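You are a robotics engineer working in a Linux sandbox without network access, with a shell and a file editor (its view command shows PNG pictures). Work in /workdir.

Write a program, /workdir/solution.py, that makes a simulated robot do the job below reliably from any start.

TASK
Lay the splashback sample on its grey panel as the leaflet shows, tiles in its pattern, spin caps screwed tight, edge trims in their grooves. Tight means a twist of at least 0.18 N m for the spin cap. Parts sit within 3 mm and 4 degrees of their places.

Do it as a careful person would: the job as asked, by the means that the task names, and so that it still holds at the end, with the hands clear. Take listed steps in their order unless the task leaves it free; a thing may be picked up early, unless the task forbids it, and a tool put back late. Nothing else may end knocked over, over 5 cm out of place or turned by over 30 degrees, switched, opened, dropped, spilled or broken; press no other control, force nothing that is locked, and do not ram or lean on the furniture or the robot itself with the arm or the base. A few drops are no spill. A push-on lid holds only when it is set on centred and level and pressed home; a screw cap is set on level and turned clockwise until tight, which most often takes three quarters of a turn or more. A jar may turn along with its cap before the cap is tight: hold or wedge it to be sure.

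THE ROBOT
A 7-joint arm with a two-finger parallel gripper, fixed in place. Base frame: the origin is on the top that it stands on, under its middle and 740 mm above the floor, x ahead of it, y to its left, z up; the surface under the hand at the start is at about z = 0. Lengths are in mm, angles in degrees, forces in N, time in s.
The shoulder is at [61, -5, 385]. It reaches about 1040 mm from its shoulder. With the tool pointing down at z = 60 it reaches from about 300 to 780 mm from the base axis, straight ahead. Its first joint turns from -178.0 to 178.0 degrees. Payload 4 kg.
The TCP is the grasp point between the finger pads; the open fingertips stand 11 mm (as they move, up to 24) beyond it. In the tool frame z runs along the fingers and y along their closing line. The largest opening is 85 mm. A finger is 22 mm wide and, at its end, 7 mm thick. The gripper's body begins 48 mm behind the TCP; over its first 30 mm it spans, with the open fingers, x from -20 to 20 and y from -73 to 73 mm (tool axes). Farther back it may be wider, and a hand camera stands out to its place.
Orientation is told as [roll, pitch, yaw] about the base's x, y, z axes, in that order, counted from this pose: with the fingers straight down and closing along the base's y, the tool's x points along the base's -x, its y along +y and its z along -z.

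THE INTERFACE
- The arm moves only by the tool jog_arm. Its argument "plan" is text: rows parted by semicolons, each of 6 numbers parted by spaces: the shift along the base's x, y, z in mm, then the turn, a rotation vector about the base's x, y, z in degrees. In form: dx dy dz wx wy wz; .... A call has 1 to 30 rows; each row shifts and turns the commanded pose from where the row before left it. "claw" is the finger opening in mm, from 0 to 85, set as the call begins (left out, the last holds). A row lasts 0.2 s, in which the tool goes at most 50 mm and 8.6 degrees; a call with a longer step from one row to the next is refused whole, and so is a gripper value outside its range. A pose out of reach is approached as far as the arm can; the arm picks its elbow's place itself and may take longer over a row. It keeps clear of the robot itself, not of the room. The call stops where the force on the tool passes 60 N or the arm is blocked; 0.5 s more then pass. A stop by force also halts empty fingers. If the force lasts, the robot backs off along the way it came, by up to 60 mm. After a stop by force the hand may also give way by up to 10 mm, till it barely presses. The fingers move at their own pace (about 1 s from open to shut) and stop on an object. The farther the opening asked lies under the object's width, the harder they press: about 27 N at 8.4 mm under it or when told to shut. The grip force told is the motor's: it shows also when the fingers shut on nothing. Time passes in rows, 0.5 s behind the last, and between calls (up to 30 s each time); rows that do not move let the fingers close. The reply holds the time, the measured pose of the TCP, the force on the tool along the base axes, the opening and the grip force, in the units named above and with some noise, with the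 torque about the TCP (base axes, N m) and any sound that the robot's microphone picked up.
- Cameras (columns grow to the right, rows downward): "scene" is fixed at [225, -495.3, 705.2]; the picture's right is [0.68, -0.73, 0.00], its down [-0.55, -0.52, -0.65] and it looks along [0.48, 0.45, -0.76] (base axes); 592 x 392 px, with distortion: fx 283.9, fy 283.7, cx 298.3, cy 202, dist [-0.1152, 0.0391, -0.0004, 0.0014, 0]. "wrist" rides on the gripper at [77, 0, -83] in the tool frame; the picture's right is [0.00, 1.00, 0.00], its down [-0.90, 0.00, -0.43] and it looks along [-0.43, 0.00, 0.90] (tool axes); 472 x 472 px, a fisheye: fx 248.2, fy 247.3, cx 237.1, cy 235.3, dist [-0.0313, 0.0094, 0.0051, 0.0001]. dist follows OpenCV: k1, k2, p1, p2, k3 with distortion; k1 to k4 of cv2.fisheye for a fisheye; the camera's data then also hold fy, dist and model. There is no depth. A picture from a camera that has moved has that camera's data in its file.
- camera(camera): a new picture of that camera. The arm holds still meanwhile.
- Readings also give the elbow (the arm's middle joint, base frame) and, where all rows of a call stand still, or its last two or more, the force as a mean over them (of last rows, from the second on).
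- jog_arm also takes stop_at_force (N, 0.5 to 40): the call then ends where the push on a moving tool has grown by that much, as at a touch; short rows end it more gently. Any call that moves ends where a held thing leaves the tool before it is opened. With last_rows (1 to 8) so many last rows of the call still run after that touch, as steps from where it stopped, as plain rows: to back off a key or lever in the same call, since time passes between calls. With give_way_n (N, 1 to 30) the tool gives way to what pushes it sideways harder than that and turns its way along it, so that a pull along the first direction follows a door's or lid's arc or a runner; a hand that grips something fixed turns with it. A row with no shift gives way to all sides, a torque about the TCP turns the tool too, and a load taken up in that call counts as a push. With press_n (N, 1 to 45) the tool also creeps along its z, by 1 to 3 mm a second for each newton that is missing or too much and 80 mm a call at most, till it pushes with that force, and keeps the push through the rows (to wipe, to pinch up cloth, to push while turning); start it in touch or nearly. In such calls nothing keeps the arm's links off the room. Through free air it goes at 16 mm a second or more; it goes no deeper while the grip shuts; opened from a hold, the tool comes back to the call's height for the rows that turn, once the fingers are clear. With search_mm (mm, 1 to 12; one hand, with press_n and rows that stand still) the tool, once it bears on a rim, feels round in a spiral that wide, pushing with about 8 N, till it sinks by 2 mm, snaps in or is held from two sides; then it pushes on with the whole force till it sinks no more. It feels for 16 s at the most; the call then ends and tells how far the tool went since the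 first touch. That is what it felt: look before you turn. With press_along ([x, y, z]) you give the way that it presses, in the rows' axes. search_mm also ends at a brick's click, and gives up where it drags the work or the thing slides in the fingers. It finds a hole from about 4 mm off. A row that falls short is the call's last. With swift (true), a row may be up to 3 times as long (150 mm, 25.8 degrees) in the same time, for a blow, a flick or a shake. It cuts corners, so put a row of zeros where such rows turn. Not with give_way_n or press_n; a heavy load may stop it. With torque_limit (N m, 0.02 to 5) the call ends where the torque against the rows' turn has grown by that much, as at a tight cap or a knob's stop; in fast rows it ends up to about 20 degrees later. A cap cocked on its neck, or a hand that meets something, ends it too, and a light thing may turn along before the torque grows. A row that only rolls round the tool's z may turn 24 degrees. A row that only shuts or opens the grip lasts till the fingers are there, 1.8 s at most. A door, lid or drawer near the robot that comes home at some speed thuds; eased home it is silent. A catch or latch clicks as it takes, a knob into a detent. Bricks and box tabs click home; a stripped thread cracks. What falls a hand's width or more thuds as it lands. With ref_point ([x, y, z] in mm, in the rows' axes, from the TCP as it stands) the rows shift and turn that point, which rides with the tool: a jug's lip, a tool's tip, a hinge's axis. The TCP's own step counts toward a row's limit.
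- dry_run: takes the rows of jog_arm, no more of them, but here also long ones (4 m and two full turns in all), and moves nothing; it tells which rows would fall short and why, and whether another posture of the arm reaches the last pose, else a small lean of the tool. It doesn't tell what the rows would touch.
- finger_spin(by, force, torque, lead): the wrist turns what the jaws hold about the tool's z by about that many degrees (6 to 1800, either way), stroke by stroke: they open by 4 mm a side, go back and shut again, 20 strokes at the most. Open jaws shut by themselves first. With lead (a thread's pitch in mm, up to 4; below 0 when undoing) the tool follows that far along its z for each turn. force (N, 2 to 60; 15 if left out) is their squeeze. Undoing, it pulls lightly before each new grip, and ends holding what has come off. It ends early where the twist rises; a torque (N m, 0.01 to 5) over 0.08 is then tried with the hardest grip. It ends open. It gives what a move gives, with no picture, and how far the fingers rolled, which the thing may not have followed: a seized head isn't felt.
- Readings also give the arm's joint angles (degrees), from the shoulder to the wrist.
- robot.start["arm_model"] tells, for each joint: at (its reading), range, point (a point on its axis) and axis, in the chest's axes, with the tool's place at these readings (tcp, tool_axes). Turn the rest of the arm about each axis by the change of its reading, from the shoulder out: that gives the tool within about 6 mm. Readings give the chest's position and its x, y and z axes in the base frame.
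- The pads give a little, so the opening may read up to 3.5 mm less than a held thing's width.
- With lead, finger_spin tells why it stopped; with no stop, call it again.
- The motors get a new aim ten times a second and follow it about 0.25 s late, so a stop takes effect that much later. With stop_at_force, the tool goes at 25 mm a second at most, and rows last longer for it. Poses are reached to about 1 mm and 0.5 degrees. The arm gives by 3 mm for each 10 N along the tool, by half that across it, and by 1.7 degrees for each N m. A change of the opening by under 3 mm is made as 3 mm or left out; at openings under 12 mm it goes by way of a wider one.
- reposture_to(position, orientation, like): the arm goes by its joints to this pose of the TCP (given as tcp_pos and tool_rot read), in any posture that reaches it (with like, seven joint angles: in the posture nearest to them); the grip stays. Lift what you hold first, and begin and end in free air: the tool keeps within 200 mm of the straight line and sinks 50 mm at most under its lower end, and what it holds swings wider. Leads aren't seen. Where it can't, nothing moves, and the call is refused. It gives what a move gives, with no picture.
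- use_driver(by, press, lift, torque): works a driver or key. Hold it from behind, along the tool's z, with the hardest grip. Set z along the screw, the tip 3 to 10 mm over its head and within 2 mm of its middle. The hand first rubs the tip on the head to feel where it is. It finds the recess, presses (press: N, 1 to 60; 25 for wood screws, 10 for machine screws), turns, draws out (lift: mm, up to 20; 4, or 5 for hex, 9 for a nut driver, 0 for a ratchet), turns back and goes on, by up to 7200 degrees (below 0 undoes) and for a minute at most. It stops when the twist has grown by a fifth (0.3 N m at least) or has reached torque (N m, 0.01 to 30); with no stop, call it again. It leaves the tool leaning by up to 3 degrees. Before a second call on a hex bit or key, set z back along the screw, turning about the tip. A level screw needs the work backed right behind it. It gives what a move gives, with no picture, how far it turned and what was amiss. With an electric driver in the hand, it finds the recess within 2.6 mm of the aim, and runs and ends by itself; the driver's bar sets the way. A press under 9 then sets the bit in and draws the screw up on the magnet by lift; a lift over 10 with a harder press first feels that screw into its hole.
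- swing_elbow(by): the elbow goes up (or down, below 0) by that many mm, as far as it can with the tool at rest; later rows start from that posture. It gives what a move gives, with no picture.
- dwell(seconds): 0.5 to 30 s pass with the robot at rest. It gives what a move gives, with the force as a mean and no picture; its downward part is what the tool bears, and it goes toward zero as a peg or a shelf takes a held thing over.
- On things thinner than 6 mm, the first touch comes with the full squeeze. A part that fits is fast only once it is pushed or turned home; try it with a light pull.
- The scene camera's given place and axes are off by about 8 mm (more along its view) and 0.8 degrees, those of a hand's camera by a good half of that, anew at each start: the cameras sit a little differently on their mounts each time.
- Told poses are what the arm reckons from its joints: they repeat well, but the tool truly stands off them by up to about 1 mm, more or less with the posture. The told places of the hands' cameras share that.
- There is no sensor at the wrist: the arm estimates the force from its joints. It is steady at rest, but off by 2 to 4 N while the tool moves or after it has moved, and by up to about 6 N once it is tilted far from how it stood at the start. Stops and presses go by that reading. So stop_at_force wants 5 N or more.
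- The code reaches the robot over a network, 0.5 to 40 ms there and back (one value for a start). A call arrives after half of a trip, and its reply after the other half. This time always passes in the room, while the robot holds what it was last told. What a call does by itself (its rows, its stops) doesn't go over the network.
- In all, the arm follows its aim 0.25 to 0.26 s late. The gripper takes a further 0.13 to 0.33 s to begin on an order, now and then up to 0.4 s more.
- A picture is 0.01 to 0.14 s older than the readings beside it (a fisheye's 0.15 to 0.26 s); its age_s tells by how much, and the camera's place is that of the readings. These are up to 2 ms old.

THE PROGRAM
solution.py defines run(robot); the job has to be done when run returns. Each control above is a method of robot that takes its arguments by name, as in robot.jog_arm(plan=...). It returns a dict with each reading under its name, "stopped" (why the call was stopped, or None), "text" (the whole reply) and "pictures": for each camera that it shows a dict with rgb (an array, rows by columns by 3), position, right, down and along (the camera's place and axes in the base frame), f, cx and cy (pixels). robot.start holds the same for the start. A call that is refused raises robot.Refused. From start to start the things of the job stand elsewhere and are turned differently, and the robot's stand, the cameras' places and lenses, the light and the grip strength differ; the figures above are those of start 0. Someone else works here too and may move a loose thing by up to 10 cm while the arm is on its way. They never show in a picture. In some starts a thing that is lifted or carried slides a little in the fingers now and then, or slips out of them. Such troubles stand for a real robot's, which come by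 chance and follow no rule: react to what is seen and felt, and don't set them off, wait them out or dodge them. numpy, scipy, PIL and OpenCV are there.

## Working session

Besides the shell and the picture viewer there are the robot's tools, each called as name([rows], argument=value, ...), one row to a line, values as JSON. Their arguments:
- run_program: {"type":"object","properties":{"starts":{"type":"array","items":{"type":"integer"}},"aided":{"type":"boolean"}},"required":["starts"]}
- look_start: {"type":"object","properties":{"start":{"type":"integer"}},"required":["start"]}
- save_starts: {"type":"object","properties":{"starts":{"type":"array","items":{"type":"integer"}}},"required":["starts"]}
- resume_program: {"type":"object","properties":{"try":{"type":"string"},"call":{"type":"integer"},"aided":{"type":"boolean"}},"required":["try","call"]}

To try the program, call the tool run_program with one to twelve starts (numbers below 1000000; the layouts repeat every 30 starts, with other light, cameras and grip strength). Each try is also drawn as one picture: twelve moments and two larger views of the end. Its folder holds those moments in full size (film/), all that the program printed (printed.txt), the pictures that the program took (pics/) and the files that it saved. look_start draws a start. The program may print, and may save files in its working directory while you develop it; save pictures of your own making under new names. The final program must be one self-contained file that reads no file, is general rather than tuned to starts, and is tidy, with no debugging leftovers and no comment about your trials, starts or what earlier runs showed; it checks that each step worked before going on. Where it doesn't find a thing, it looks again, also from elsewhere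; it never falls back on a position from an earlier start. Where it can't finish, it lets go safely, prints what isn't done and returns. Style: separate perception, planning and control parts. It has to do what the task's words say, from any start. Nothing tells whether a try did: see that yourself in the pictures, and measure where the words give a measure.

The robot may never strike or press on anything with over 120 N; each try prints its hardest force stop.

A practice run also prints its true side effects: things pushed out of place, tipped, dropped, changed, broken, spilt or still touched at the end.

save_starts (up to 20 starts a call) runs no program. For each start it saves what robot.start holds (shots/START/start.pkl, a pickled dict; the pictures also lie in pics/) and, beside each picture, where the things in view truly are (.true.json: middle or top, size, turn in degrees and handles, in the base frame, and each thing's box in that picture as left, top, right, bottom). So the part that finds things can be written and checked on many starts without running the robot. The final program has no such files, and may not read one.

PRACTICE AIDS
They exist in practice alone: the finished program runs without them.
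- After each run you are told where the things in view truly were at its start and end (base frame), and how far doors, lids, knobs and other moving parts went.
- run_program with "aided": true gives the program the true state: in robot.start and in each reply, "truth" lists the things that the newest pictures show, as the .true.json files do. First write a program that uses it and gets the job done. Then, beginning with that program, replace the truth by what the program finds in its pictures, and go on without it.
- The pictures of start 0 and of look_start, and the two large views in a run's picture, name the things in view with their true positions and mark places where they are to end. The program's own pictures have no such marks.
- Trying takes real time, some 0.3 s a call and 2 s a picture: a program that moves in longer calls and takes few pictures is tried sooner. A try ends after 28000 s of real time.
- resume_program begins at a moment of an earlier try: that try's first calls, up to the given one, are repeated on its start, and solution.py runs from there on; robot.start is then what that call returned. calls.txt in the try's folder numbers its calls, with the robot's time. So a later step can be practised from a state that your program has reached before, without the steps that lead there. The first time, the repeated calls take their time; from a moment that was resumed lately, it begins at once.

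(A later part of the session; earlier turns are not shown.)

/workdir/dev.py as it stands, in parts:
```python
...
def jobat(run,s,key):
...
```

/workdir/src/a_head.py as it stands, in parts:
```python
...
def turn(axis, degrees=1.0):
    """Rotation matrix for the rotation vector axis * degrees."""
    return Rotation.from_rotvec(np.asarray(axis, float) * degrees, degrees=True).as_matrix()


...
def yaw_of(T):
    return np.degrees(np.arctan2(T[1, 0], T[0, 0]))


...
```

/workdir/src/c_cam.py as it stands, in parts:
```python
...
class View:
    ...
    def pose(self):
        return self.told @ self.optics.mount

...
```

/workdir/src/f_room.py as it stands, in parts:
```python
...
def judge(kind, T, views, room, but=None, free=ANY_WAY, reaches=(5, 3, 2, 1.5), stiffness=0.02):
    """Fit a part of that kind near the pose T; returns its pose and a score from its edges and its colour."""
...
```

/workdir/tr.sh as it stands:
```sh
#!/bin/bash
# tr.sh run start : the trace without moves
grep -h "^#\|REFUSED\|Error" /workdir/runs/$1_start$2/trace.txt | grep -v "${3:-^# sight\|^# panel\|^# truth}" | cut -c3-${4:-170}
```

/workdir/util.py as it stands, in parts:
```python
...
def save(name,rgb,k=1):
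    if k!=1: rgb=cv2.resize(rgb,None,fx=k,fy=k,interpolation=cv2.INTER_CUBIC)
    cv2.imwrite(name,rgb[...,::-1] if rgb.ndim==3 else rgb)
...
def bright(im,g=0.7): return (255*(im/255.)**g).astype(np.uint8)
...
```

```bash
cd /workdir && ./tr.sh 015 27 '^# panel' 190 | head -90
```

```text
calibrate 0.73 [-0.41  1.34  6.66  0.06  0.32  0.34] [332.72 169.34  24.  ] -44.67
 REFUSED reposture_to [103. 247. 187.] [ 80.  18.  -0. 139.   0.  23.  85.] it found no way there; nothing moved
survey {}
experiment 27
===== long trim 54
plan 24.39 park 20.00 70.00 25.00
pick long trim [ 659.44 -206.17    6.  ] 90.00 0.57 [ 2.12  2.51  0.    0.    0.   -0.01] None
sight 0.51 [-0.27 -0.16  0.25 -0.03 -0.24 -0.02]
sight 0.45 [ 1.81  0.24 -5.12  0.08  0.24 -0.21]
sight 0.46 [ 0.3   0.15 -0.1   0.01  0.15 -0.02]
sight 0.45 [ 0.06 -0.09 -0.01 -0.02  0.03  0.02]
put down long trim [ 482.08 -305.29  150.  ] None
===== long trim 87
plan 9.04 slot 70.00 20.00 12
pick long trim [ 481.84 -309.07  150.  ] 90.00 0.57 [-0.23 -3.77  0.    0.    0.    0.06] None
sight 0.74 [-0.64 -0.19  0.37 -0.49 -0.34  1.21]
 REFUSED reposture_to [388. 235. 230.] [  51.   27.   -0.  112.   29.   46. -116.] it found no way there; nothing moved
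sight 0.72 [ 0.98 -0.01 10.27  0.09  2.27 -0.28]
sight 0.72 [-0.04 -0.15  0.09 -0.03 -0.06  0.02]
sight 0.70 [ 0.01  0.06 -0.03  0.   -0.04  0.01]
truth None [402.47 239.63  50.22]
sight 0.77 [10.36  0.01 -8.59  0.39  0.02 -1.18]
inserted -12.98 [-0.02  2.64 12.98 -0.62  0.14  2.63] [-5.55 -0.82 -1.5   0.54  0.35 -1.39]
sight 0.66 [-0.26 -0.09 -0.06 -0.01 -0.28 -0.03]
truth None [400.84 238.21  47.39]
sight 0.64 [ 0.28  0.27 -0.26 -0.1   0.32  0.56]
inserted -4.64 [ 0.47  1.88  4.64 -0.24  0.13  0.75] [ 0.74 -0.99 -4.29  0.18  0.39 -1.31]
sight 0.77 [ 0.15 -0.11 -0.15 -0.04  0.13  0.06]
truth None [400.64 241.23  47.25]
sight 0.77 [-7.52  0.14 -9.58  0.23 -0.09 -0.64]
inserted -7.85 [ 1.42  0.02  7.85 -0.37 -0.09  0.87] [ 8.91 -0.59 -1.03  0.18  0.23 -0.19]
sight 0.80 [ 0.02 -0.3  -0.07 -0.11  0.05  0.23]
truth None [400.82 239.05  47.11]
sight 0.73 [ 4.61 -0.04 -3.89 -0.06  0.15  0.16]
inserted -3.78 [ 1.92 -3.82  3.78 -0.07 -0.33 -0.52] [-7.37  1.17  1.39 -0.17  0.43  0.35]
sight 0.72 [-0.07  0.09  0.06  0.01 -0.09  0.04]
truth None [402.8  239.83  47.69]
sight 0.78 [ 0.18  0.35 -0.17  0.07  0.11 -0.04]
inserted -0.73 [ 0.11 -0.36  0.73  0.33  0.46  1.66] [-0.15  0.84  1.28  0.04 -0.45 -1.61]
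RESULT long trim 0.75 [ 4.13  0.18  0.    0.   -0.   -1.65] [399.3  229.83  31.5 ] None
===== long trim 180
plan 2.17 slot 0.00 0.00 12
pick long trim [399.05 230.61  31.5 ] 0.00 0.85 [-0.25  0.78  0.   -0.    0.   -0.03] None
sight 0.72 [-0.19  0.16  0.15  0.03 -0.4   0.15]
sight 0.72 [ 0.13 -0.24  0.18 -0.04 -0.56 -0.07]
sight 0.71 [ 0.51  0.02 -0.05  0.    0.02  0.11]
truth None [406.79 243.13  50.51]
sight 0.75 [ 0.03 -0.2  -0.09 -0.04 -0.07  0.17]
inserted -2.01 [ 0.27 -0.15  2.11  0.41  0.26 -0.62] [ 0.08 -0.27 -2.25 -0.14 -0.4   0.45]
RESULT long trim 0.69 [-0.59 -0.84  0.   -0.   -0.    0.46] [395.48 232.95  31.5 ] None
===== long trim 216
===== left trim 216
plan 2.16 slot 0.00 0.00 12
pick short trim [ 611.23 -127.46   21.5 ] 0.00 0.67 [-0.72  0.03 -1.   -0.    0.   -0.08] T[611.0, -128.0, 23.0] y44 t0
sight 0.55 [ 0.22 -0.18 -0.15 -0.03 -0.18  0.05]
sight 0.56 [-0.09  0.03 -0.01  0.   -0.29  0.11]
sight 0.66 [ 0.07 -0.15 -0.13 -0.03 -0.31  0.02]
truth T[212.0, 295.0, 52.0] y45 t1 [211.42 295.76  50.25]
sight 0.58 [-0.25 -0.24  0.04 -0.04 -0.   -0.27]
inserted 3.15 [ 0.06 -0.62 -3.15  0.02 -0.08  0.66] [ 0.1   0.76  3.11  0.01  0.07 -0.39]
sight 0.61 [ 0.08 -0.09 -0.02 -0.02  0.02  0.09]
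truth T[209.0, 295.0, 47.0] y45 t3 [207.97 296.37  46.94]
sight 0.57 [-0.12  0.2  -0.03  0.04  0.04 -0.26]
inserted 2.03 [-1.62 -1.6  -2.03  0.18 -0.04  0.8 ] [ 2.05 -0.29  2.05 -0.07  0.11 -0.55]
sight 0.59 [ 0.03  0.12  0.03  0.02 -0.02  0.27]
truth T[213.0, 297.0, 49.0] y45 t2 [212.25 297.82  48.23]
sight 0.59 [ 0.21  0.01 -0.02  0.    0.18  0.14]
inserted 1.03 [ 1.7   1.1  -1.03  0.77  0.01 -0.35] [-2.15  0.    1.04 -0.55  0.35  0.2 ]
RESULT left trim 0.59 [-2.27  0.07  5.   -0.   -0.    0.07] [220.32 285.34  36.5 ] T[221.0, 285.0, 34.0] y45 t2
===== left trim 282
plan 0.67 slot 0.00 0.00 12
pick short trim [220.83 285.59  31.5 ] 0.00 0.80 [ 0.52  0.25 -5.    0.    0.    0.21] T[221.0, 285.0, 34.0] y45 t2
sight 0.59 [-0.61  0.09 -0.13  0.01  0.01 -0.13]
sight 0.56 [-0.01 -0.19 -0.14 -0.03 -0.04 -0.09]
sight 0.54 [ 0.26 -0.14 -0.14 -0.02  0.01  0.07]
truth T[212.0, 296.0, 53.0] y44 t2 [211.46 296.66  50.47]
sight 0.60 [-0.32 -0.08 -5.02 -0.01 -1.15  0.19]
inserted -1.33 [-1.19 -1.64  1.33 -0.17  0.23  0.26] [ 1.86  0.37  3.68 -0.05  0.87 -0.45]
RESULT left trim 0.56 [ 2.43 -0.01  5.    0.    0.   -0.26] [222.38 287.22  36.5 ] T[222.0, 286.0, 35.0] y45 t2
===== left trim 318
plan 0.66 slot 0.00 0.00 12
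pick short trim [222.09 286.82  31.5 ] 0.00 0.82 [-0.29 -0.39 -5.    0.   -0.    0.14] T[222.0, 286.0, 35.0] y45 t2
sight 0.58 [-0.45  0.   -0.17 -0.   -0.03 -0.2 ]
sight 0.58 [ 0.48 -0.08 -0.02 -0.01  0.06  0.  ]
sight 0.59 [-0.3  -0.61 -0.18 -0.1   0.09  0.22]
truth T[212.0, 296.0, 53.0] y44 t2 [211.05 296.6   50.22]
sight 0.59 [ 0.08  0.42 -4.71  0.07 -1.12  0.2 ]
inserted -1.07 [ 0.39 -0.24  1.07 -0.08  0.38 -0.22] [ 0.19 -0.12  3.63 -0.14  0.8   0.02]
RESULT left trim 0.56 [ 0.53 -0.28  5.    0.    0.   -0.12] [221.37 286.23  36.5 ] T[222.0, 285.0, 34.0] y45 t2
===== left trim 352
```

```bash
cd /workdir && awk '/===== left trim 216/,/===== left trim 318/' runs/015_start27/trace.txt | grep -v "^   pic" | cut -c1-330 | sed -n 22,100p
```

```text
# truth T[212.0, 295.0, 52.0] y45 t1 [211.42 295.76  50.25]
   240 jog_ 450.6 [221.5, 285.2, 73.6] [0.0, 0.8, -134.9] F [-1.4, -0.4, -2.1] M 0.09 g 12.1 22.6    
   241 jog_ 452.1 [220.0, 284.5, 72.9] [0.0, 0.7, -134.9] F [-1.4, -0.3, 0.0] M 0.03 g 12.1 22.4    
   242 jog_ 453.8 [221.4, 286.0, 73.6] [0.0, 0.8, -134.9] F [-0.2, -1.2, 0.8] M -0.03 g 12.1 22.4    
   243 jog_ 455.3 [220.8, 285.7, 73.9] [0.0, 0.8, -134.9] F [-1.9, -2.6, -0.7] M 0.01 g 12.1 22.5    
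   244 jog_ 457.0 [220.5, 285.0, 64.8] [0.0, 1.1, -134.9] F [-2.7, -2.4, 0.6] M 0.0 g 12.1 22.7  {'stop_at_force': 7.0} stopped in row 6: the force on the tool changed by as much as was asked; the commanded pose now lies on the row's line, as far along as the tool got  stopped in row 6: the force on the tool changed by as much a
   245 jog_ 458.0 [220.8, 285.1, 64.8] [-0.1, 1.0, -134.9] F [-2.1, -2.3, -1.7] M -0.01 g 12.1 22.8  {'stop_at_force': 7.0} stopped in row 3: the force on the tool changed by as much as was asked; the commanded pose now lies on the row's line, as far along as the tool got  stopped in row 3: the force on the tool changed by as mu
   246 jog_ 475.1 [221.0, 285.7, 63.6] [-0.1, 0.8, -135.6] F [6.2, -3.1, 6.1] M 0.37 g 12.5 22.7  {'press_n': 12.0, 'search_mm': 2.0, 'press_along': [0, 0, -1]}    the tool went since the first touch: [0.1, 0.6, -1.3]
# sight 0.58 [-0.25 -0.24  0.04 -0.04 -0.   -0.27]
# inserted 3.15 [ 0.06 -0.62 -3.15  0.02 -0.08  0.66] [ 0.1   0.76  3.11  0.01  0.07 -0.39]
   249 jog_ 477.4 [218.0, 286.0, 76.2] [-0.5, 0.9, -135.0] F [0.0, -1.9, -1.0] M -0.01 g 12.1 22.9    
   250 jog_ 478.1 [208.2, 295.8, 75.9] [-0.5, 0.9, -135.0] F [-0.8, -1.9, -0.9] M 0.03 g 12.1 22.5    
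# sight 0.61 [ 0.08 -0.09 -0.02 -0.02  0.02  0.09]
# panel 0.24 [-0.02  0.31  0.09  0.    0.   -0.18]
# truth T[209.0, 295.0, 47.0] y45 t3 [207.97 296.37  46.94]
   253 jog_ 481.2 [219.2, 286.2, 70.1] [-0.1, 0.7, -134.9] F [-3.2, -1.3, -0.7] M -0.05 g 12.1 22.3    
   254 jog_ 482.9 [223.1, 286.8, 73.3] [-0.2, 0.3, -135.4] F [-0.7, -0.2, -0.6] M 0.0 g 12.1 22.5    
   255 jog_ 484.4 [221.0, 286.5, 73.4] [-0.2, 1.1, -135.1] F [-2.1, -3.0, -1.7] M 0.13 g 12.1 22.5    
   256 jog_ 486.1 [222.9, 286.8, 74.2] [-0.3, 0.7, -135.4] F [-1.8, -0.1, -0.3] M 0.07 g 12.1 22.5    
   257 jog_ 487.9 [222.6, 286.7, 63.7] [-0.3, 0.7, -135.4] F [-2.1, -2.8, -0.8] M -0.02 g 12.1 22.9  {'stop_at_force': 7.0} stopped in row 6: the force on the tool changed by as much as was asked; the commanded pose now lies on the row's line, as far along as the tool got  stopped in row 6: the force on the tool changed by as mu
   258 jog_ 489.1 [223.1, 286.7, 63.6] [-0.3, 0.7, -135.3] F [1.0, -1.3, -2.0] M 0.09 g 12.1 23.4  {'stop_at_force': 7.0} stopped in row 2: the force on the tool changed by as much as was asked; the commanded pose now lies on the row's line, as far along as the tool got  stopped in row 2: the force on the tool changed by as much
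   259 jog_ 506.2 [223.2, 287.2, 62.5] [0.0, 0.7, -136.1] F [-1.8, -3.0, 8.1] M 0.38 g 12.5 23.1  {'press_n': 12.0, 'search_mm': 2.0, 'press_along': [0, 0, -1]}    the tool went since the first touch: [0.2, 0.4, -1.0]
# sight 0.57 [-0.12  0.2  -0.03  0.04  0.04 -0.26]
# inserted 2.03 [-1.62 -1.6  -2.03  0.18 -0.04  0.8 ] [ 2.05 -0.29  2.05 -0.07  0.11 -0.55]
   262 jog_ 508.5 [223.0, 288.6, 77.2] [0.0, 0.6, -135.5] F [-0.3, -1.1, 1.0] M 0.01 g 12.1 22.4    
   263 jog_ 509.2 [212.0, 297.5, 77.3] [0.0, 0.6, -135.0] F [-1.3, -1.2, -0.3] M -0.01 g 12.1 22.6    
# sight 0.59 [ 0.03  0.12  0.03  0.02 -0.02  0.27]
# panel 0.23 [ 0.27  0.13  0.13  0.    0.   -0.07]
# truth T[213.0, 297.0, 49.0] y45 t2 [212.25 297.82  48.23]
   266 jog_ 512.3 [221.7, 286.8, 71.0] [-0.1, 0.6, -134.8] F [-0.9, -0.8, -0.9] M 0.07 g 12.1 23.1    
   267 jog_ 514.0 [221.1, 285.9, 73.5] [-0.1, 0.9, -135.5] F [-2.5, 0.2, 1.0] M 0.05 g 12.1 23.3    
   268 jog_ 515.5 [221.9, 285.4, 74.0] [-0.1, 0.9, -135.2] F [-0.6, -1.8, -3.6] M 0.07 g 12.1 22.5    
   269 jog_ 517.0 [220.6, 285.8, 73.1] [-0.1, 0.8, -135.2] F [-1.6, -2.2, -0.7] M 0.11 g 12.1 23.0    
   270 jog_ 518.9 [221.5, 285.6, 62.5] [0.0, 0.9, -135.2] F [-2.8, -3.1, 0.8] M 0.02 g 12.1 23.2  {'stop_at_force': 7.0} stopped in row 6: the force on the tool changed by as much as was asked; the commanded pose now lies on the row's line, as far along as the tool got  stopped in row 6: the force on the tool changed by as much 
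   271 jog_ 519.6 [221.4, 285.7, 62.5] [0.5, 0.7, -135.8] F [-0.6, -2.4, 5.8] M 0.29 g 12.1 22.5  {'stop_at_force': 7.0}  
   272 jog_ 536.3 [220.1, 285.1, 61.5] [0.5, 0.3, -135.0] F [-2.9, -5.9, 8.8] M 0.06 g 12.1 22.7  {'press_n': 12.0, 'search_mm': 2.0, 'press_along': [0, 0, -1]}    the tool went since the first touch: [-1.2, -0.6, -0.8]
# sight 0.59 [ 0.21  0.01 -0.02  0.    0.18  0.14]
# inserted 1.03 [ 1.7   1.1  -1.03  0.77  0.01 -0.35] [-2.15  0.    1.04 -0.55  0.35  0.2 ]
   275 jog_ 539.0 [220.2, 285.2, 61.4] [0.5, 0.2, -135.0] F [-3.7, -1.1, -1.1] M 0.07 g 21.8 0.1  {'claw': 22.0}   
   276 jog_ 540.5 [221.0, 287.9, 94.0] [0.0, 0.3, -136.0] F [-1.2, -2.0, 0.4] M -0.01 g 21.8 0.0    
   277 jog_ 542.2 [220.9, 287.8, 93.7] [0.1, 0.3, -136.0] F [-1.2, -2.0, 0.3] M 0.03 g 85.0 0.1  {'claw': 85.0}   
   280 repo 548.8 [247.6, 259.8, 98.6] [0.2, 0.1, -46.2] F [-0.5, -1.2, -0.3] M 0.03 g 85.0 0.0 [53, 38, -2, 131, 5, 11, 75]   
# RESULT left trim 0.59 [-2.27  0.07  5.   -0.   -0.    0.07] [220.32 285.34  36.5 ] T[221.0, 285.0, 34.0] y45 t2
# ===== left trim 282
# plan 0.67 slot 0.00 0.00 12
   283 jog_ 551.2 [247.7, 259.8, 98.6] [0.2, 0.1, -46.2] F [-0.6, -1.3, -0.3] M 0.03 g 85.0 0.0  {'claw': 85.0}   
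   284 repo 554.0 [219.4, 208.7, 133.2] [0.0, -0.1, -90.3] F [-2.7, -1.8, 0.3] M 0.17 g 85.0 0.0 [52, 29, 0, 140, 1, 11, 37]   
   287 repo 558.4 [219.9, 285.1, 115.9] [0.1, -0.1, -135.5] F [-0.7, -2.8, 0.3] M 0.17 g 85.0 0.2 [61, 35, 1, 129, -1, 16, -15]   
# pick short trim [220.83 285.59  31.5 ] 0.00 0.80 [ 0.52  0.25 -5.    0.    0.    0.21] T[221.0, 285.0, 34.0] y45 t2
   290 jog_ 561.4 [219.9, 285.0, 116.0] [0.1, -0.1, -135.5] F [-0.6, -2.8, 0.2] M 0.16 g 33.5 0.1  {'claw': 34.0}   
   291 jog_ 562.1 [220.3, 285.3, 110.6] [0.1, -0.1, -135.0] F [-1.0, -1.4, -1.6] M 0.12 g 33.5 0.0    
   292 jog_ 564.6 [220.7, 285.8, 60.3] [0.1, -0.1, -135.0] F [-1.3, 0.6, -1.8] M 0.12 g 33.5 0.1  {'stop_at_force': 9.0}  
   293 jog_ 565.9 [220.7, 285.6, 60.3] [0.1, -0.1, -135.0] F [-2.1, -1.0, -1.3] M 0.1 g 12.1 22.9  {'claw': 0.0}   
   294 jog_ 568.0 [221.1, 285.8, 116.5] [0.1, -0.1, -135.0] F [-2.0, -0.5, -0.8] M -0.04 g 12.1 22.8    
# sight 0.59 [-0.61  0.09 -0.13  0.01  0.01 -0.13]
   297 repo 570.1 [222.1, 287.5, 95.4] [0.1, -0.1, -135.5] F [-1.5, -2.4, -1.0] M 0.21 g 12.1 22.9 [61, 39, 0, 129, -1, 12, -15]   
# sight 0.56 [-0.01 -0.19 -0.14 -0.03 -0.04 -0.09]
# panel 0.25 [-0.4  -0.12  0.02  0.    0.    0.1 ]
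   300 jog_ 572.1 [211.9, 297.2, 79.3] [0.1, -0.1, -135.5] F [-0.4, -0.4, -0.3] M 0.11 g 12.1 22.8    
# sight 0.54 [ 0.26 -0.14 -0.14 -0.02  0.01  0.07]
# panel 0.23 [-0.16 -0.5  -0.    0.    0.    0.28]
# truth T[212.0, 296.0, 53.0] y44 t2 [211.46 296.66  50.47]
   303 jog_ 575.2 [221.5, 285.4, 73.3] [0.0, -0.2, -135.0] F [0.5, 0.9, 0.0] M 0.15 g 12.1 23.2    
   304 jog_ 576.8 [220.8, 285.7, 72.6] [0.1, 0.3, -135.0] F [-2.0, -0.1, -0.7] M 0.03 g 12.1 22.5    
   305 jog_ 578.5 [220.6, 285.2, 73.9] [-0.2, -0.1, -135.3] F [-1.7, -1.5, -2.2] M 0.1 g 12.1 22.9    
   306 jog_ 580.0 [221.6, 285.9, 73.3] [-0.2, -0.1, -135.0] F [-2.3, -1.8, -0.2] M 0.13 g 12.1 23.2    
   307 jog_ 581.7 [221.7, 286.2, 60.3] [-0.3, -0.1, -135.0] F [-0.3, -3.1, 4.1] M 0.05 g 12.1 22.4  {'stop_at_force': 7.0}  
   308 jog_ 598.4 [222.3, 287.2, 59.0] [0.0, 0.4, -135.3] F [3.0, 0.0, 6.9] M 0.36 g 12.1 22.9  {'press_n': 12.0, 'search_mm': 2.0, 'press_along': [0, 0, -1]}    the tool went since the first touch: [0.7, 0.9, -1.4]
# sight 0.60 [-0.32 -0.08 -5.02 -0.01 -1.15  0.19]
# inserted -1.33 [-1.19 -1.64  1.33 -0.17  0.23  0.26] [ 1.86  0.37  3.68 -0.05  0.87 -0.45]
   311 jog_ 601.0 [222.2, 287.1, 58.9] [0.0, 0.3, -135.3] F [-1.9, 1.4, -0.3] M 0.11 g 21.8 0.1  {'claw': 22.0}   
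   312 jog_ 602.6 [219.4, 286.5, 91.4] [0.0, 0.4, -134.8] F [-0.9, 0.4, 0.3] M 0.03 g 21.8 0.0    
   313 jog_ 604.1 [219.6, 286.4, 90.8] [0.0, 0.1, -134.8] F [-1.5, 0.6, 0.7] M 0.08 g 85.0 0.1  {'claw': 85.0}   
   316 repo 610.6 [246.6, 260.0, 98.2] [0.1, 0.1, -44.7] F [-0.9, 0.2, 0.9] M 0.08 g 85.0 0.0 [53, 38, -1, 131, 2, 11, 79]   
# RESULT left trim 0.56 [ 2.43 -0.01  5.    0.    0.   -0.26] [222.38 287.22  36.5 ] T[222.0, 286.0, 35.0] y45 t2
# ===== left trim 318
```

```bash
cd /workdir; ./tr.sh 015 27 '^# panel\|^# sight\|^# truth\|^# plan\|^# pick' 150 | sed -n 22,90p; ls runs/015_start27; grep -n "pic \|RESULT" runs/015_start27/trace.txt | sed -n 50,100p | tr '\n' ' ' | cut -c1-1500
```

```text
inserted 1.03 [ 1.7   1.1  -1.03  0.77  0.01 -0.35] [-2.15  0.    1.04 -0.55  0.35  0.2 ]
RESULT left trim 0.59 [-2.27  0.07  5.   -0.   -0.    0.07] [220.32 285.34  36.5 ] T[221.0, 285.0, 34.0] y45 t2
===== left trim 282
inserted -1.33 [-1.19 -1.64  1.33 -0.17  0.23  0.26] [ 1.86  0.37  3.68 -0.05  0.87 -0.45]
RESULT left trim 0.56 [ 2.43 -0.01  5.    0.    0.   -0.26] [222.38 287.22  36.5 ] T[222.0, 286.0, 35.0] y45 t2
===== left trim 318
inserted -1.07 [ 0.39 -0.24  1.07 -0.08  0.38 -0.22] [ 0.19 -0.12  3.63 -0.14  0.8   0.02]
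RESULT left trim 0.56 [ 0.53 -0.28  5.    0.    0.   -0.12] [221.37 286.23  36.5 ] T[222.0, 285.0, 34.0] y45 t2
===== left trim 352
inserted -0.83 [ 0.01  0.43  0.83 -0.17  0.67  0.69] [ 0.16 -0.55 -0.67 -0.36 -0.77 -0.56]
RESULT left trim 0.60 [-0.64 -0.59  5.   -0.   -0.   -0.53] [220.95 285.19  36.5 ] T[221.0, 284.0, 34.0] y45 t2
===== left trim 388
inserted -0.62 [ 0.26  1.02  0.62 -0.32  0.1   1.42] [-0.99  0.16  3.66  0.07  0.22 -0.96]
RESULT left trim 0.60 [-0.94 -0.54  5.   -0.   -0.   -0.51] [220.78 285.12  36.5 ] T[221.0, 284.0, 34.0] y45 t2
===== left trim 423
inserted -1.29 [ 0.36  0.1   1.29  0.46 -0.16  0.34] [-1.03  0.45  2.71 -0.28  0.61 -0.28]
RESULT left trim 0.56 [-0.67  0.09  5.   -0.   -0.   -0.3 ] [220.29 285.28  36.5 ] T[221.0, 284.0, 34.0] y45 t2
===== left trim 460
inserted -0.37 [0.78 0.34 0.37 0.53 0.39 0.66] [-1.22  0.28  3.28 -0.72  0.34 -0.64]
RESULT left trim 0.53 [-0.77 -0.47  5.    0.    0.   -0.49] [220.98 285.39  36.5 ] T[221.0, 285.0, 34.0] y45 t2
===== left trim 497
inserted -0.27 [-0.19  0.13  0.27 -0.08  0.02  0.83] [ 0.14  0.06 -0.    0.   -0.07 -0.65]
RESULT left trim 0.57 [ 0.2  -0.36  5.    0.    0.   -0.46] [221.21 285.74  36.5 ] T[221.0, 285.0, 34.0] y45 t2
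===== left trim 534
inserted -0.99 [-1.58 -1.52  0.99  0.33 -0.18  1.67] [ 1.49  0.87  2.61 -0.23  1.87 -0.98]
RESULT left trim 0.54 [ 2.05 -0.47  5.    0.    0.   -0.57] [222.55 287.14  36.5 ] T[223.0, 286.0, 35.0] y45 t2
===== left trim 568
inserted -0.58 [-0.51 -0.72  0.58  0.44  0.01  0.11] [ 0.66  0.2   3.57 -0.36  1.06 -0.09]
RESULT left trim 0.59 [ 1.07 -0.13  5.    0.    0.   -0.23] [222.03 287.52  36.5 ] T[222.0, 286.0, 35.0] y45 t2
===== left trim 604
inserted 2.40 [ 0.57  0.87 -2.4   0.21  0.16  0.53] [-0.94  0.09  2.43 -0.33  0.01 -0.33]
inserted 1.03 [ 0.78  1.04 -1.03 -0.1   0.59 -0.48] [-1.13 -0.76  1.06 -0.29 -0.58 -0.06]
RESULT left trim 0.56 [-1.41 -0.34  5.    0.    0.   -0.27] [219.86 284.52  36.5 ] T[220.0, 284.0, 34.0] y45 t2
===== left trim 654
inserted -1.09 [ 0.16  0.1   1.19  0.23  0.24 -0.97] [-0.09 -0.05  1.17 -0.34 -0.65  0.14]
RESULT left trim 0.53 [-0.45 -0.27  5.    0.    0.    0.2 ] [220.23 285.37  36.5 ] T[221.0, 285.0, 34.0] y45 t2
===== left trim 689
inserted -1.05 [ 0.8   0.75  1.05  0.53  0.15 -0.47] [-1.43 -0.37  3.15 -0.46  0.8   0.36]
RESULT left trim 0.49 [-0.97 -0.07  5.    0.    0.   -0.02] [220.64 286.09  36.5 ] T[221.0, 285.0, 34.0] y45 t2
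===== left trim 724
inserted -1.43 [ 0.38  2.29  1.43 -1.52  0.29  0.17] [-0.71 -0.64 -1.28  0.86 -1.42 -0.18]
RESULT left trim 0.55 [-1.68 -0.68  5.    0.    0.   -0.42] [219.88 284.39  36.5 ] T[220.0, 284.0, 34.0] y45 t2
===== left trim 761
inserted -1.42 [-2.32 -1.37  1.42 -0.93  0.33 -0.99] [ 2.08 -0.47  4.13  0.41  1.39  0.7 ]
RESULT left trim 0.56 [ 2.35  0.05  5.   -0.   -0.    0.14] [222.51 288.07  36.5 ] T[223.0, 287.0, 35.0] y45 t2
===== left trim 798
inserted -0.90 [ 0.08 -0.29  0.9   0.32  0.4   0.66] [-0.08  0.39  3.48 -0.58  0.79 -0.36]
RESULT left trim 0.53 [ 0.16 -0.46  5.    0.    0.   -0.3 ] [221.37 286.37  36.5 ] T[222.0, 286.0, 34.0] y45 t2
===== left trim 833
inserted -1.20 [1.36 0.71 1.2  0.61 0.3  0.71] [-1.28  0.2   2.93 -0.67  0.26 -0.71]
RESULT left trim 0.55 [-0.75 -0.18  5.   -0.   -0.   -0.67] [220.14 285.37  36.5 ] T[220.0, 284.0, 34.0] y45 t2
===== left trim 870
inserted -1.06 [ 0.07 -0.08  1.06 -0.03  0.59  0.35] [-0.15  0.36  3.18 -0.48  0.8  -0.19]
RESULT left trim 0.56 [ 0.1  -0.03  5.    0.    0.   -0.31] [221.11 286.53  36.5 ] T[221.0, 286.0, 34.0] y45 t2
===== left trim 907
inserted -1.42 [ 0.03  0.88  1.42 -0.17 -0.09  0.6 ] [-0.68 -0.37  2.82  0.17  0.61 -0.75]
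RESULT left trim 0.56 [-0.35 -0.61  5.   -0.   -0.   -0.74] [220.32 285.33  36.5 ] T[220.0, 284.0, 34.0] y45 t2
===== left trim 942
inserted -0.73 [ 1.21  1.44  0.73 -0.08  0.38  0.88] [-2.24  0.03  3.19 -0.26  0.17 -0.77]
RESULT left trim 0.50 [-1.75 -0.56  5.    0.    0.   -0.46] [220.1  285.09  36.5 ] T[220.0, 284.0, 34.0] y45 t2
GIVING UP too many tries
calls.txt
film
film.png
log.pkl
pics
printed.txt
solution.py
trace.txt
231:   pic 47 233:   pic 48 240:   pic 49 246:   pic 50 250:   pic 51 261:   pic 52 266:   pic 53 277:   pic 54 282:   pic 55 293:   pic 56 299:   pic 57 301:   pic 58 302:# RESULT left trim 0.59 [-2.27  0.07  5.   -0.   -0.    0.07] [220.32 285.34  36.5 ] T[221.0, 285.0, 34.0] y45 t2 307:   pic 59 309:   pic 60 316:   pic 61 319:   pic 62 323:   pic 63 333:   pic 64 339:   pic 65 341:   pic 66 342:# RESULT left trim 0.56 [ 2.43 -0.01  5.    0.    0.   -0.26] [222.38 287.22  36.5 ] T[222.0, 286.0, 35.0] y45 t2 347:   pic 67 349:   pic 68 356:   pic 69 359:   pic 70 363:   pic 71 371:   pic 72 377:   pic 73 379:   pic 74 380:# RESULT left trim 0.56 [ 0.53 -0.28  5.    0.    0.   -0.12] [221.37 286.23  36.5 ] T[222.0, 285.0, 34.0] y45 t2 385:   pic 75 387:   pic 76 394:   pic 77 397:   pic 78 401:   pic 79 411:   pic 80 417:   pic 81 419:   pic 82 420:# RESULT left trim 0.60 [-0.64 -0.59  5.   -0.   -0.   -0.53] [220.95 285.19  36.5 ] T[221.0, 284.0, 34.0] y45 t2 425:   pic 83 427:   pic 84 434:   pic 85 437:   pic 86 441:   pic 87 450:   pic 88 456:   pic 89 458:   pic 90 459:# RESULT left trim 0.60 [-0.94 -0.54  5.   -0.   -0.   -0.51] [220.78 285.12  36.5 ] T[221.0, 284.0, 34.0] y45 t2 464:   pic 91 466:   pic 92 
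```

```bash
cd /workdir && cat > a1.py <<'E'
from dev import *
job=jobat('015',27,None)
ims=[]
for i in (57,58,59,81):
    v=job.view(i); ims.append(cv2.resize(bright(v.rgb.astype(np.uint8),0.7),None,fx=1.6,fy=1.6,interpolation=cv2.INTER_CUBIC))
save('v/a.png',np.vstack([np.hstack(ims[:2]),np.hstack(ims[2:])]))
print(job.room.panel[:3,3],yaw_of(job.room.panel))
for t in job.log[58]['truth']: print(t['name'],t['centre'],t['yaw'],t['tilt'])
E
python3 a1.py
```

```text
[334.86 172.8   24.  ] -45.28746957939239
cement backer panel [325.0, 161.0, 12.0] -45.0 0
green splashback tile [-98.0, 405.0, 10.0] -9.0 5
cream splashback tile [47.0, 323.0, 14.0] 45.0 0
blue splashback tile [106.0, 264.0, 14.0] 45.0 0
cream splashback tile [127.0, 403.0, 14.0] 45.0 0
blue splashback tile [186.0, 344.0, 14.0] 45.0 0
green splashback tile [32.0, 442.0, 14.0] 102.0 0
blue splashback tile [266.0, 424.0, 14.0] 45.0 0
green splashback tile [114.0, 570.0, 12.0] 149.0 8
cream splashback tile [207.0, 483.0, 14.0] 45.0 0
spacer post [463.0, -126.0, 31.0] -126.0 0
spacer post [621.0, 80.0, 31.0] -86.0 0
spacer post [733.0, -19.0, 31.0] -48.0 0
spacer post [595.0, -15.0, 31.0] 7.0 0
short edge trim [221.0, 285.0, 34.0] 45.0 2
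short edge trim [650.0, -25.0, 23.0] 44.0 0
```

View /workdir/v/a.png

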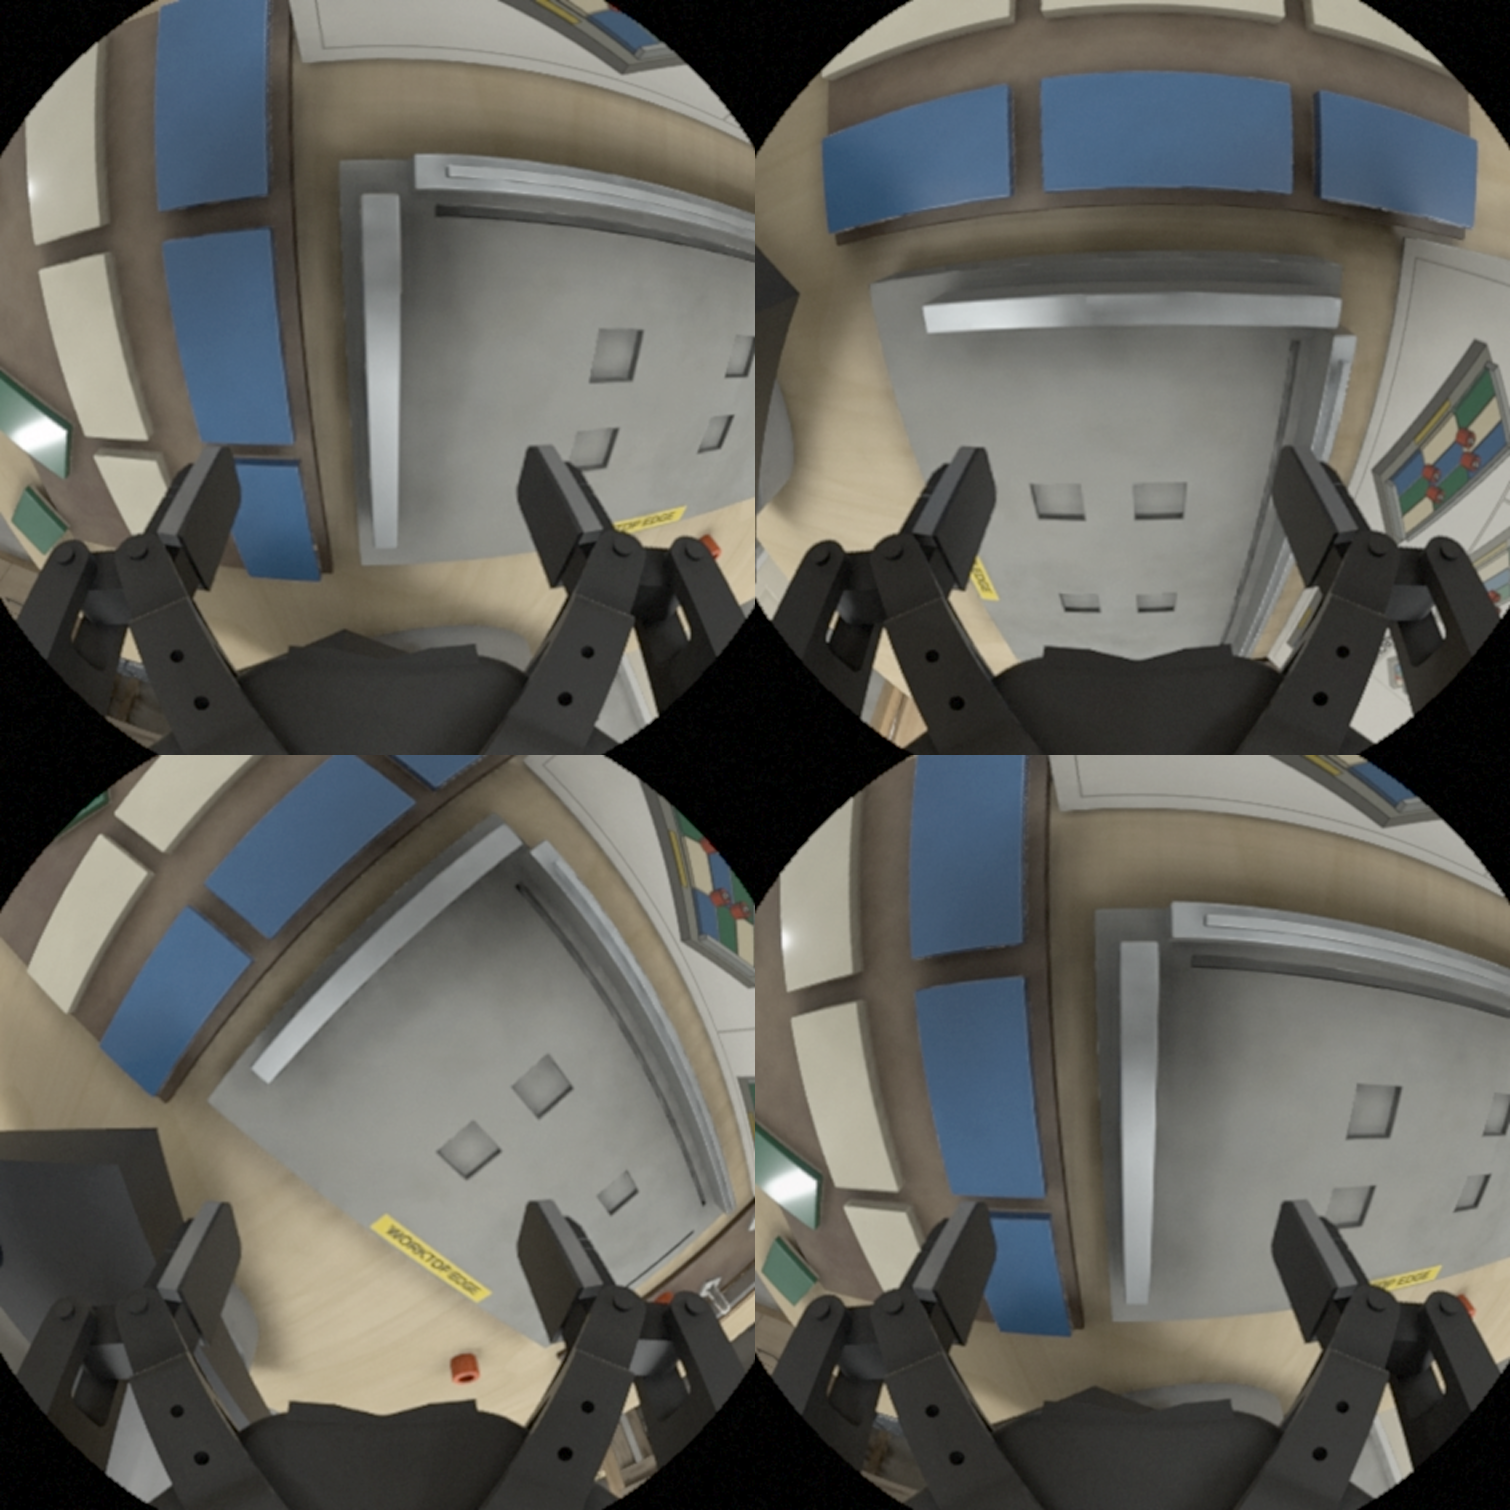

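```bash
cd /workdir && grep "^# panel\|^# ====\|^# inserted" runs/015_start27/trace.txt | head -30 | cut -c1-110; for s in 2 12 23 29; do echo S$s; awk '/^# =====/{k=$3" "$4" "$5} /^# panel/{if(k~/trim/)t=t" "$3; else if(k~/cap/)c=c" "$3; else if(k~/tile/)l=l" "$3; else p=p" "$3} END{print "post",p; print "tile",l; print "cap",c; print "trim",t}' runs/015_start$s/trace.txt | cut -c1-250; done
cat > a1.py <<'E'
from dev import *
job=jobat('015',27,'long trim')
for i,l in enumerate(job.log[:58]):
    t=[t for t in l['truth'] if 'panel' in t['name']]
    print(i,l['call'],t[0]['centre'] if t else None,end=' | ')
print()
p=[p for p in job.room.parts if p.kind=='long trim'][0]
print(p.T,p.score)
E
python3 a1.py; grep -n "pic \|^# pick\|^# put" runs/015_start27/trace.txt | sed -n 15,40p | tr '\n' ' ' | cut -c1-900
```

```text
# ===== long trim 54
# ===== long trim 87
# panel 0.75 [-0.61 -0.79 -0.27  0.    0.    0.05]
# panel 0.68 [ 0.41 -0.25  0.15  0.    0.    0.04]
# inserted -12.98 [-0.02  2.64 12.98 -0.62  0.14  2.63] [-5.55 -0.82 -1.5   0.54  0.35 -1.39]
# panel 0.74 [ 0.1   0.6  -0.02  0.    0.    0.19]
# inserted -4.64 [ 0.47  1.88  4.64 -0.24  0.13  0.75] [ 0.74 -0.99 -4.29  0.18  0.39 -1.31]
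# panel 0.67 [ 0.52  0.27  0.18  0.    0.   -0.11]
# inserted -7.85 [ 1.42  0.02  7.85 -0.37 -0.09  0.87] [ 8.91 -0.59 -1.03  0.18  0.23 -0.19]
# panel 0.71 [-0.48 -0.23  0.07  0.    0.    0.16]
# inserted -3.78 [ 1.92 -3.82  3.78 -0.07 -0.33 -0.52] [-7.37  1.17  1.39 -0.17  0.43  0.35]
# panel 0.35 [ 2.6   2.49  0.35  0.    0.   -0.71]
# inserted -0.73 [ 0.11 -0.36  0.73  0.33  0.46  1.66] [-0.15  0.84  1.28  0.04 -0.45 -1.61]
# ===== long trim 180
# panel 0.31 [ 0.74  0.71 -0.33  0.    0.   -0.07]
# panel 0.25 [-0.32  0.01 -0.07  0.    0.   -0.06]
# inserted -2.01 [ 0.27 -0.15  2.11  0.41  0.26 -0.62] [ 0.08 -0.27 -2.25 -0.14 -0.4   0.45]
# ===== long trim 216
# ===== left trim 216
# panel 0.25 [-0.13 -0.11  0.07  0.    0.   -0.05]
# panel 0.23 [-0.04 -0.03  0.06  0.    0.    0.02]
# inserted 3.15 [ 0.06 -0.62 -3.15  0.02 -0.08  0.66] [ 0.1   0.76  3.11  0.01  0.07 -0.39]
# panel 0.24 [-0.02  0.31  0.09  0.    0.   -0.18]
# inserted 2.03 [-1.62 -1.6  -2.03  0.18 -0.04  0.8 ] [ 2.05 -0.29  2.05 -0.07  0.11 -0.55]
# panel 0.23 [ 0.27  0.13  0.13  0.    0.   -0.07]
# inserted 1.03 [ 1.7   1.1  -1.03  0.77  0.01 -0.35] [-2.15  0.    1.04 -0.55  0.35  0.2 ]
# ===== left trim 282
# panel 0.25 [-0.4  -0.12  0.02  0.    0.    0.1 ]
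# panel 0.23 [-0.16 -0.5  -0.    0.    0.    0.28]
# inserted -1.33 [-1.19 -1.64  1.33 -0.17  0.23  0.26] [ 1.86  0.37  3.68 -0.05  0.87 -0.45]
S2
post  0.72 0.68 0.62 0.61 0.69 0.68 0.60 0.58
tile  0.64 0.65 0.55 0.56 0.71 0.58 0.61 0.59 0.66 0.66 0.63 0.61 0.67 0.62 0.72 0.69 0.73 0.65
cap  0.68 0.65 0.73 0.72 0.67 0.65 0.63 0.61
trim  0.66 0.58 0.59 0.57 0.63 0.60 0.65 0.65
S12
post  0.68 0.64 0.70 0.69 0.61 0.59 0.61 0.53
tile  0.61 0.62 0.65 0.57 0.57 0.56 0.60 0.59 0.68 0.65 0.61 0.56 0.72 0.68 0.63 0.71 0.66 0.65
cap  0.60 0.56 0.75 0.69 0.69 0.66 0.70 0.63
trim  0.60 0.54 0.65 0.64 0.68 0.59 0.62 0.64 0.61 0.62
S23
post  0.71 0.70 0.61 0.61 0.62 0.60 0.59 0.57
tile  0.64 0.61 0.57 0.62 0.56 0.55 0.62 0.62 0.61 0.66 0.63 0.60 0.55 0.66 0.64 0.71 0.74 0.71
cap  0.63 0.59 0.77 0.74 0.64 0.66 0.64 0.62
trim  0.64 0.61 0.56 0.65 0.57 0.62 0.61 0.61 0.63 0.63 0.62 0.56 0.63 0.64 0.56 0.65 0.58 0.62 0.60
S29
post  0.68 0.66 0.67 0.61 0.61 0.59 0.59 0.64 0.63 0.64 0.64 0.54 0.55
tile  0.62 0.57 0.52 0.55 0.67 0.57 0.57 0.52 0.60 0.56 0.61 0.63 0.53 0.56 0.64 0.61 0.64 0.65
cap  0.62 0.63 0.61 0.60 0.56 0.54 0.74 0.73
trim  0.65 0.64 0.62 0.56 0.58 0.58 0.59 0.60 0.62 0.57 0.54 0.53 0.57 0.60
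0 4 [332.0, 169.0, 12.0] | 1 7 [332.0, 169.0, 12.0] | 2 10 [332.0, 169.0, 12.0] | 3 13 [332.0, 169.0, 12.0] | 4 16 [332.0, 169.0, 12.0] | 5 19 [332.0, 169.0, 12.0] | 6 22 [332.0, 169.0, 12.0] | 7 25 [332.0, 169.0, 12.0] | 8 29 [332.0, 169.0, 12.0] | 9 32 [332.0, 169.0, 12.0] | 10 35 [332.0, 169.0, 12.0] | 11 39 [332.0, 169.0, 12.0] | 12 42 [332.0, 169.0, 12.0] | 13 45 [332.0, 169.0, 12.0] | 14 48 [332.0, 169.0, 12.0] | 15 51 [332.0, 169.0, 12.0] | 16 54 [332.0, 169.0, 12.0] | 17 58 [332.0, 169.0, 12.0] | 18 61 [332.0, 169.0, 12.0] | 19 68 [332.0, 169.0, 12.0] | 20 74 [332.0, 169.0, 12.0] | 21 77 [332.0, 169.0, 12.0] | 22 80 [332.0, 169.0, 12.0] | 23 95 [332.0, 169.0, 12.0] | 24 102 [332.0, 169.0, 12.0] | 25 109 [332.0, 169.0, 12.0] | 26 112 [332.0, 169.0, 12.0] | 27 115 [332.0, 169.0, 12.0] | 28 123 [333.0, 169.0, 12.0] | 29 127 [333.0, 169.0, 12.0] | 30 135 [333.0, 169.0, 12.0] | 31 139 [333.0, 169.0, 12.0] | 32 146 [333.0, 169.0, 12.0] | 33 150 [333.0, 169.0, 12.0] | 34 158 [325.0, 161.0, 12.0] | 35 162 [325.0, 161.0, 12.0] | 36 170 [325.0, 161.0, 12.0] | 37 175 [325.0, 161.0, 12.0] | 38 180 [325.0, 161.0, 12.0] | 39 184 [325.0, 161.0, 12.0] | 40 187 [325.0, 161.0, 12.0] | 41 194 [325.0, 161.0, 12.0] | 42 197 [325.0, 161.0, 12.0] | 43 200 [325.0, 161.0, 12.0] | 44 208 [325.0, 161.0, 12.0] | 45 213 [325.0, 161.0, 12.0] | 46 216 [325.0, 161.0, 12.0] | 47 220 [325.0, 161.0, 12.0] | 48 223 [325.0, 161.0, 12.0] | 49 230 [325.0, 161.0, 12.0] | 50 236 [325.0, 161.0, 12.0] | 51 239 [325.0, 161.0, 12.0] | 52 248 [325.0, 161.0, 12.0] | 53 252 [325.0, 161.0, 12.0] | 54 261 [325.0, 161.0, 12.0] | 55 265 [325.0, 161.0, 12.0] | 56 274 [325.0, 161.0, 12.0] | 57 279 [325.0, 161.0, 12.0] | 
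[[  -0.82   -0.     -0.57  664.45]
 [  -0.57    0.      0.82 -218.96]
 [  -0.      1.     -0.      6.  ]
 [   0.      0.      0.      1.  ]] 0.5555397953877892
34:   pic 14 36:   pic 15 38:   pic 16 45:   pic 17 47:   pic 18 48:# pick long trim [ 659.44 -206.17    6.  ] 90.00 0.57 [ 2.12  2.51  0.    0.    0.   -0.01] None 54:   pic 19 60:   pic 20 63:   pic 21 66:   pic 22 75:# put down long trim [ 482.08 -305.29  150.  ] None 84:   pic 23 85:# pick long trim [ 481.84 -309.07  150.  ] 90.00 0.57 [-0.23 -3.77  0.    0.    0.    0.06] None 91:   pic 24 98:   pic 25 101:   pic 26 105:   pic 27 115:   pic 28 120:   pic 29 130:   pic 30 135:   pic 31 144:   pic 32 149:   pic 33 159:   pic 34 164:   pic 35 174:   pic 36 
```

```bash
cd /workdir && cat > a1.py <<'E'
from dev import *
job=jobat('015',27,'long trim')
p=[p for p in job.room.parts if p.kind=='long trim'][0]
F=pose(Z*30,turn(X,180))
ims=[]
for i in (17,18):
    v=job.view(i)
    for T in (p.T,p.T@F):
        T2,s=judge('long trim',T,[v],job.room,p); print(i,s,T2[:3,3],T2[:3,2])
    ims.append(cv2.resize(bright(v.rgb.astype(np.uint8),0.7),None,fx=1.6,fy=1.6,interpolation=cv2.INTER_CUBIC))
for i in (23,26):
    v=job.view(i); ims.append(cv2.resize(bright(v.rgb.astype(np.uint8),0.7),None,fx=1.6,fy=1.6,interpolation=cv2.INTER_CUBIC))
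save('v/a.png',np.vstack([np.hstack(ims[:2]),np.hstack(ims[2:])]))
E
python3 a1.py
```

```text
17 0.6119823517003303 [ 665.6  -216.78    5.01] [-0.57  0.82  0.06]
17 0.1387012111748284 [ 650.25 -192.97   25.76] [ 0.58 -0.81  0.03]
18 0.5732565954630232 [ 661.79 -219.53    4.78] [-0.57  0.82  0.09]
18 0.14912097254893295 [ 644.86 -197.06   24.92] [ 0.56 -0.83 -0.02]
```

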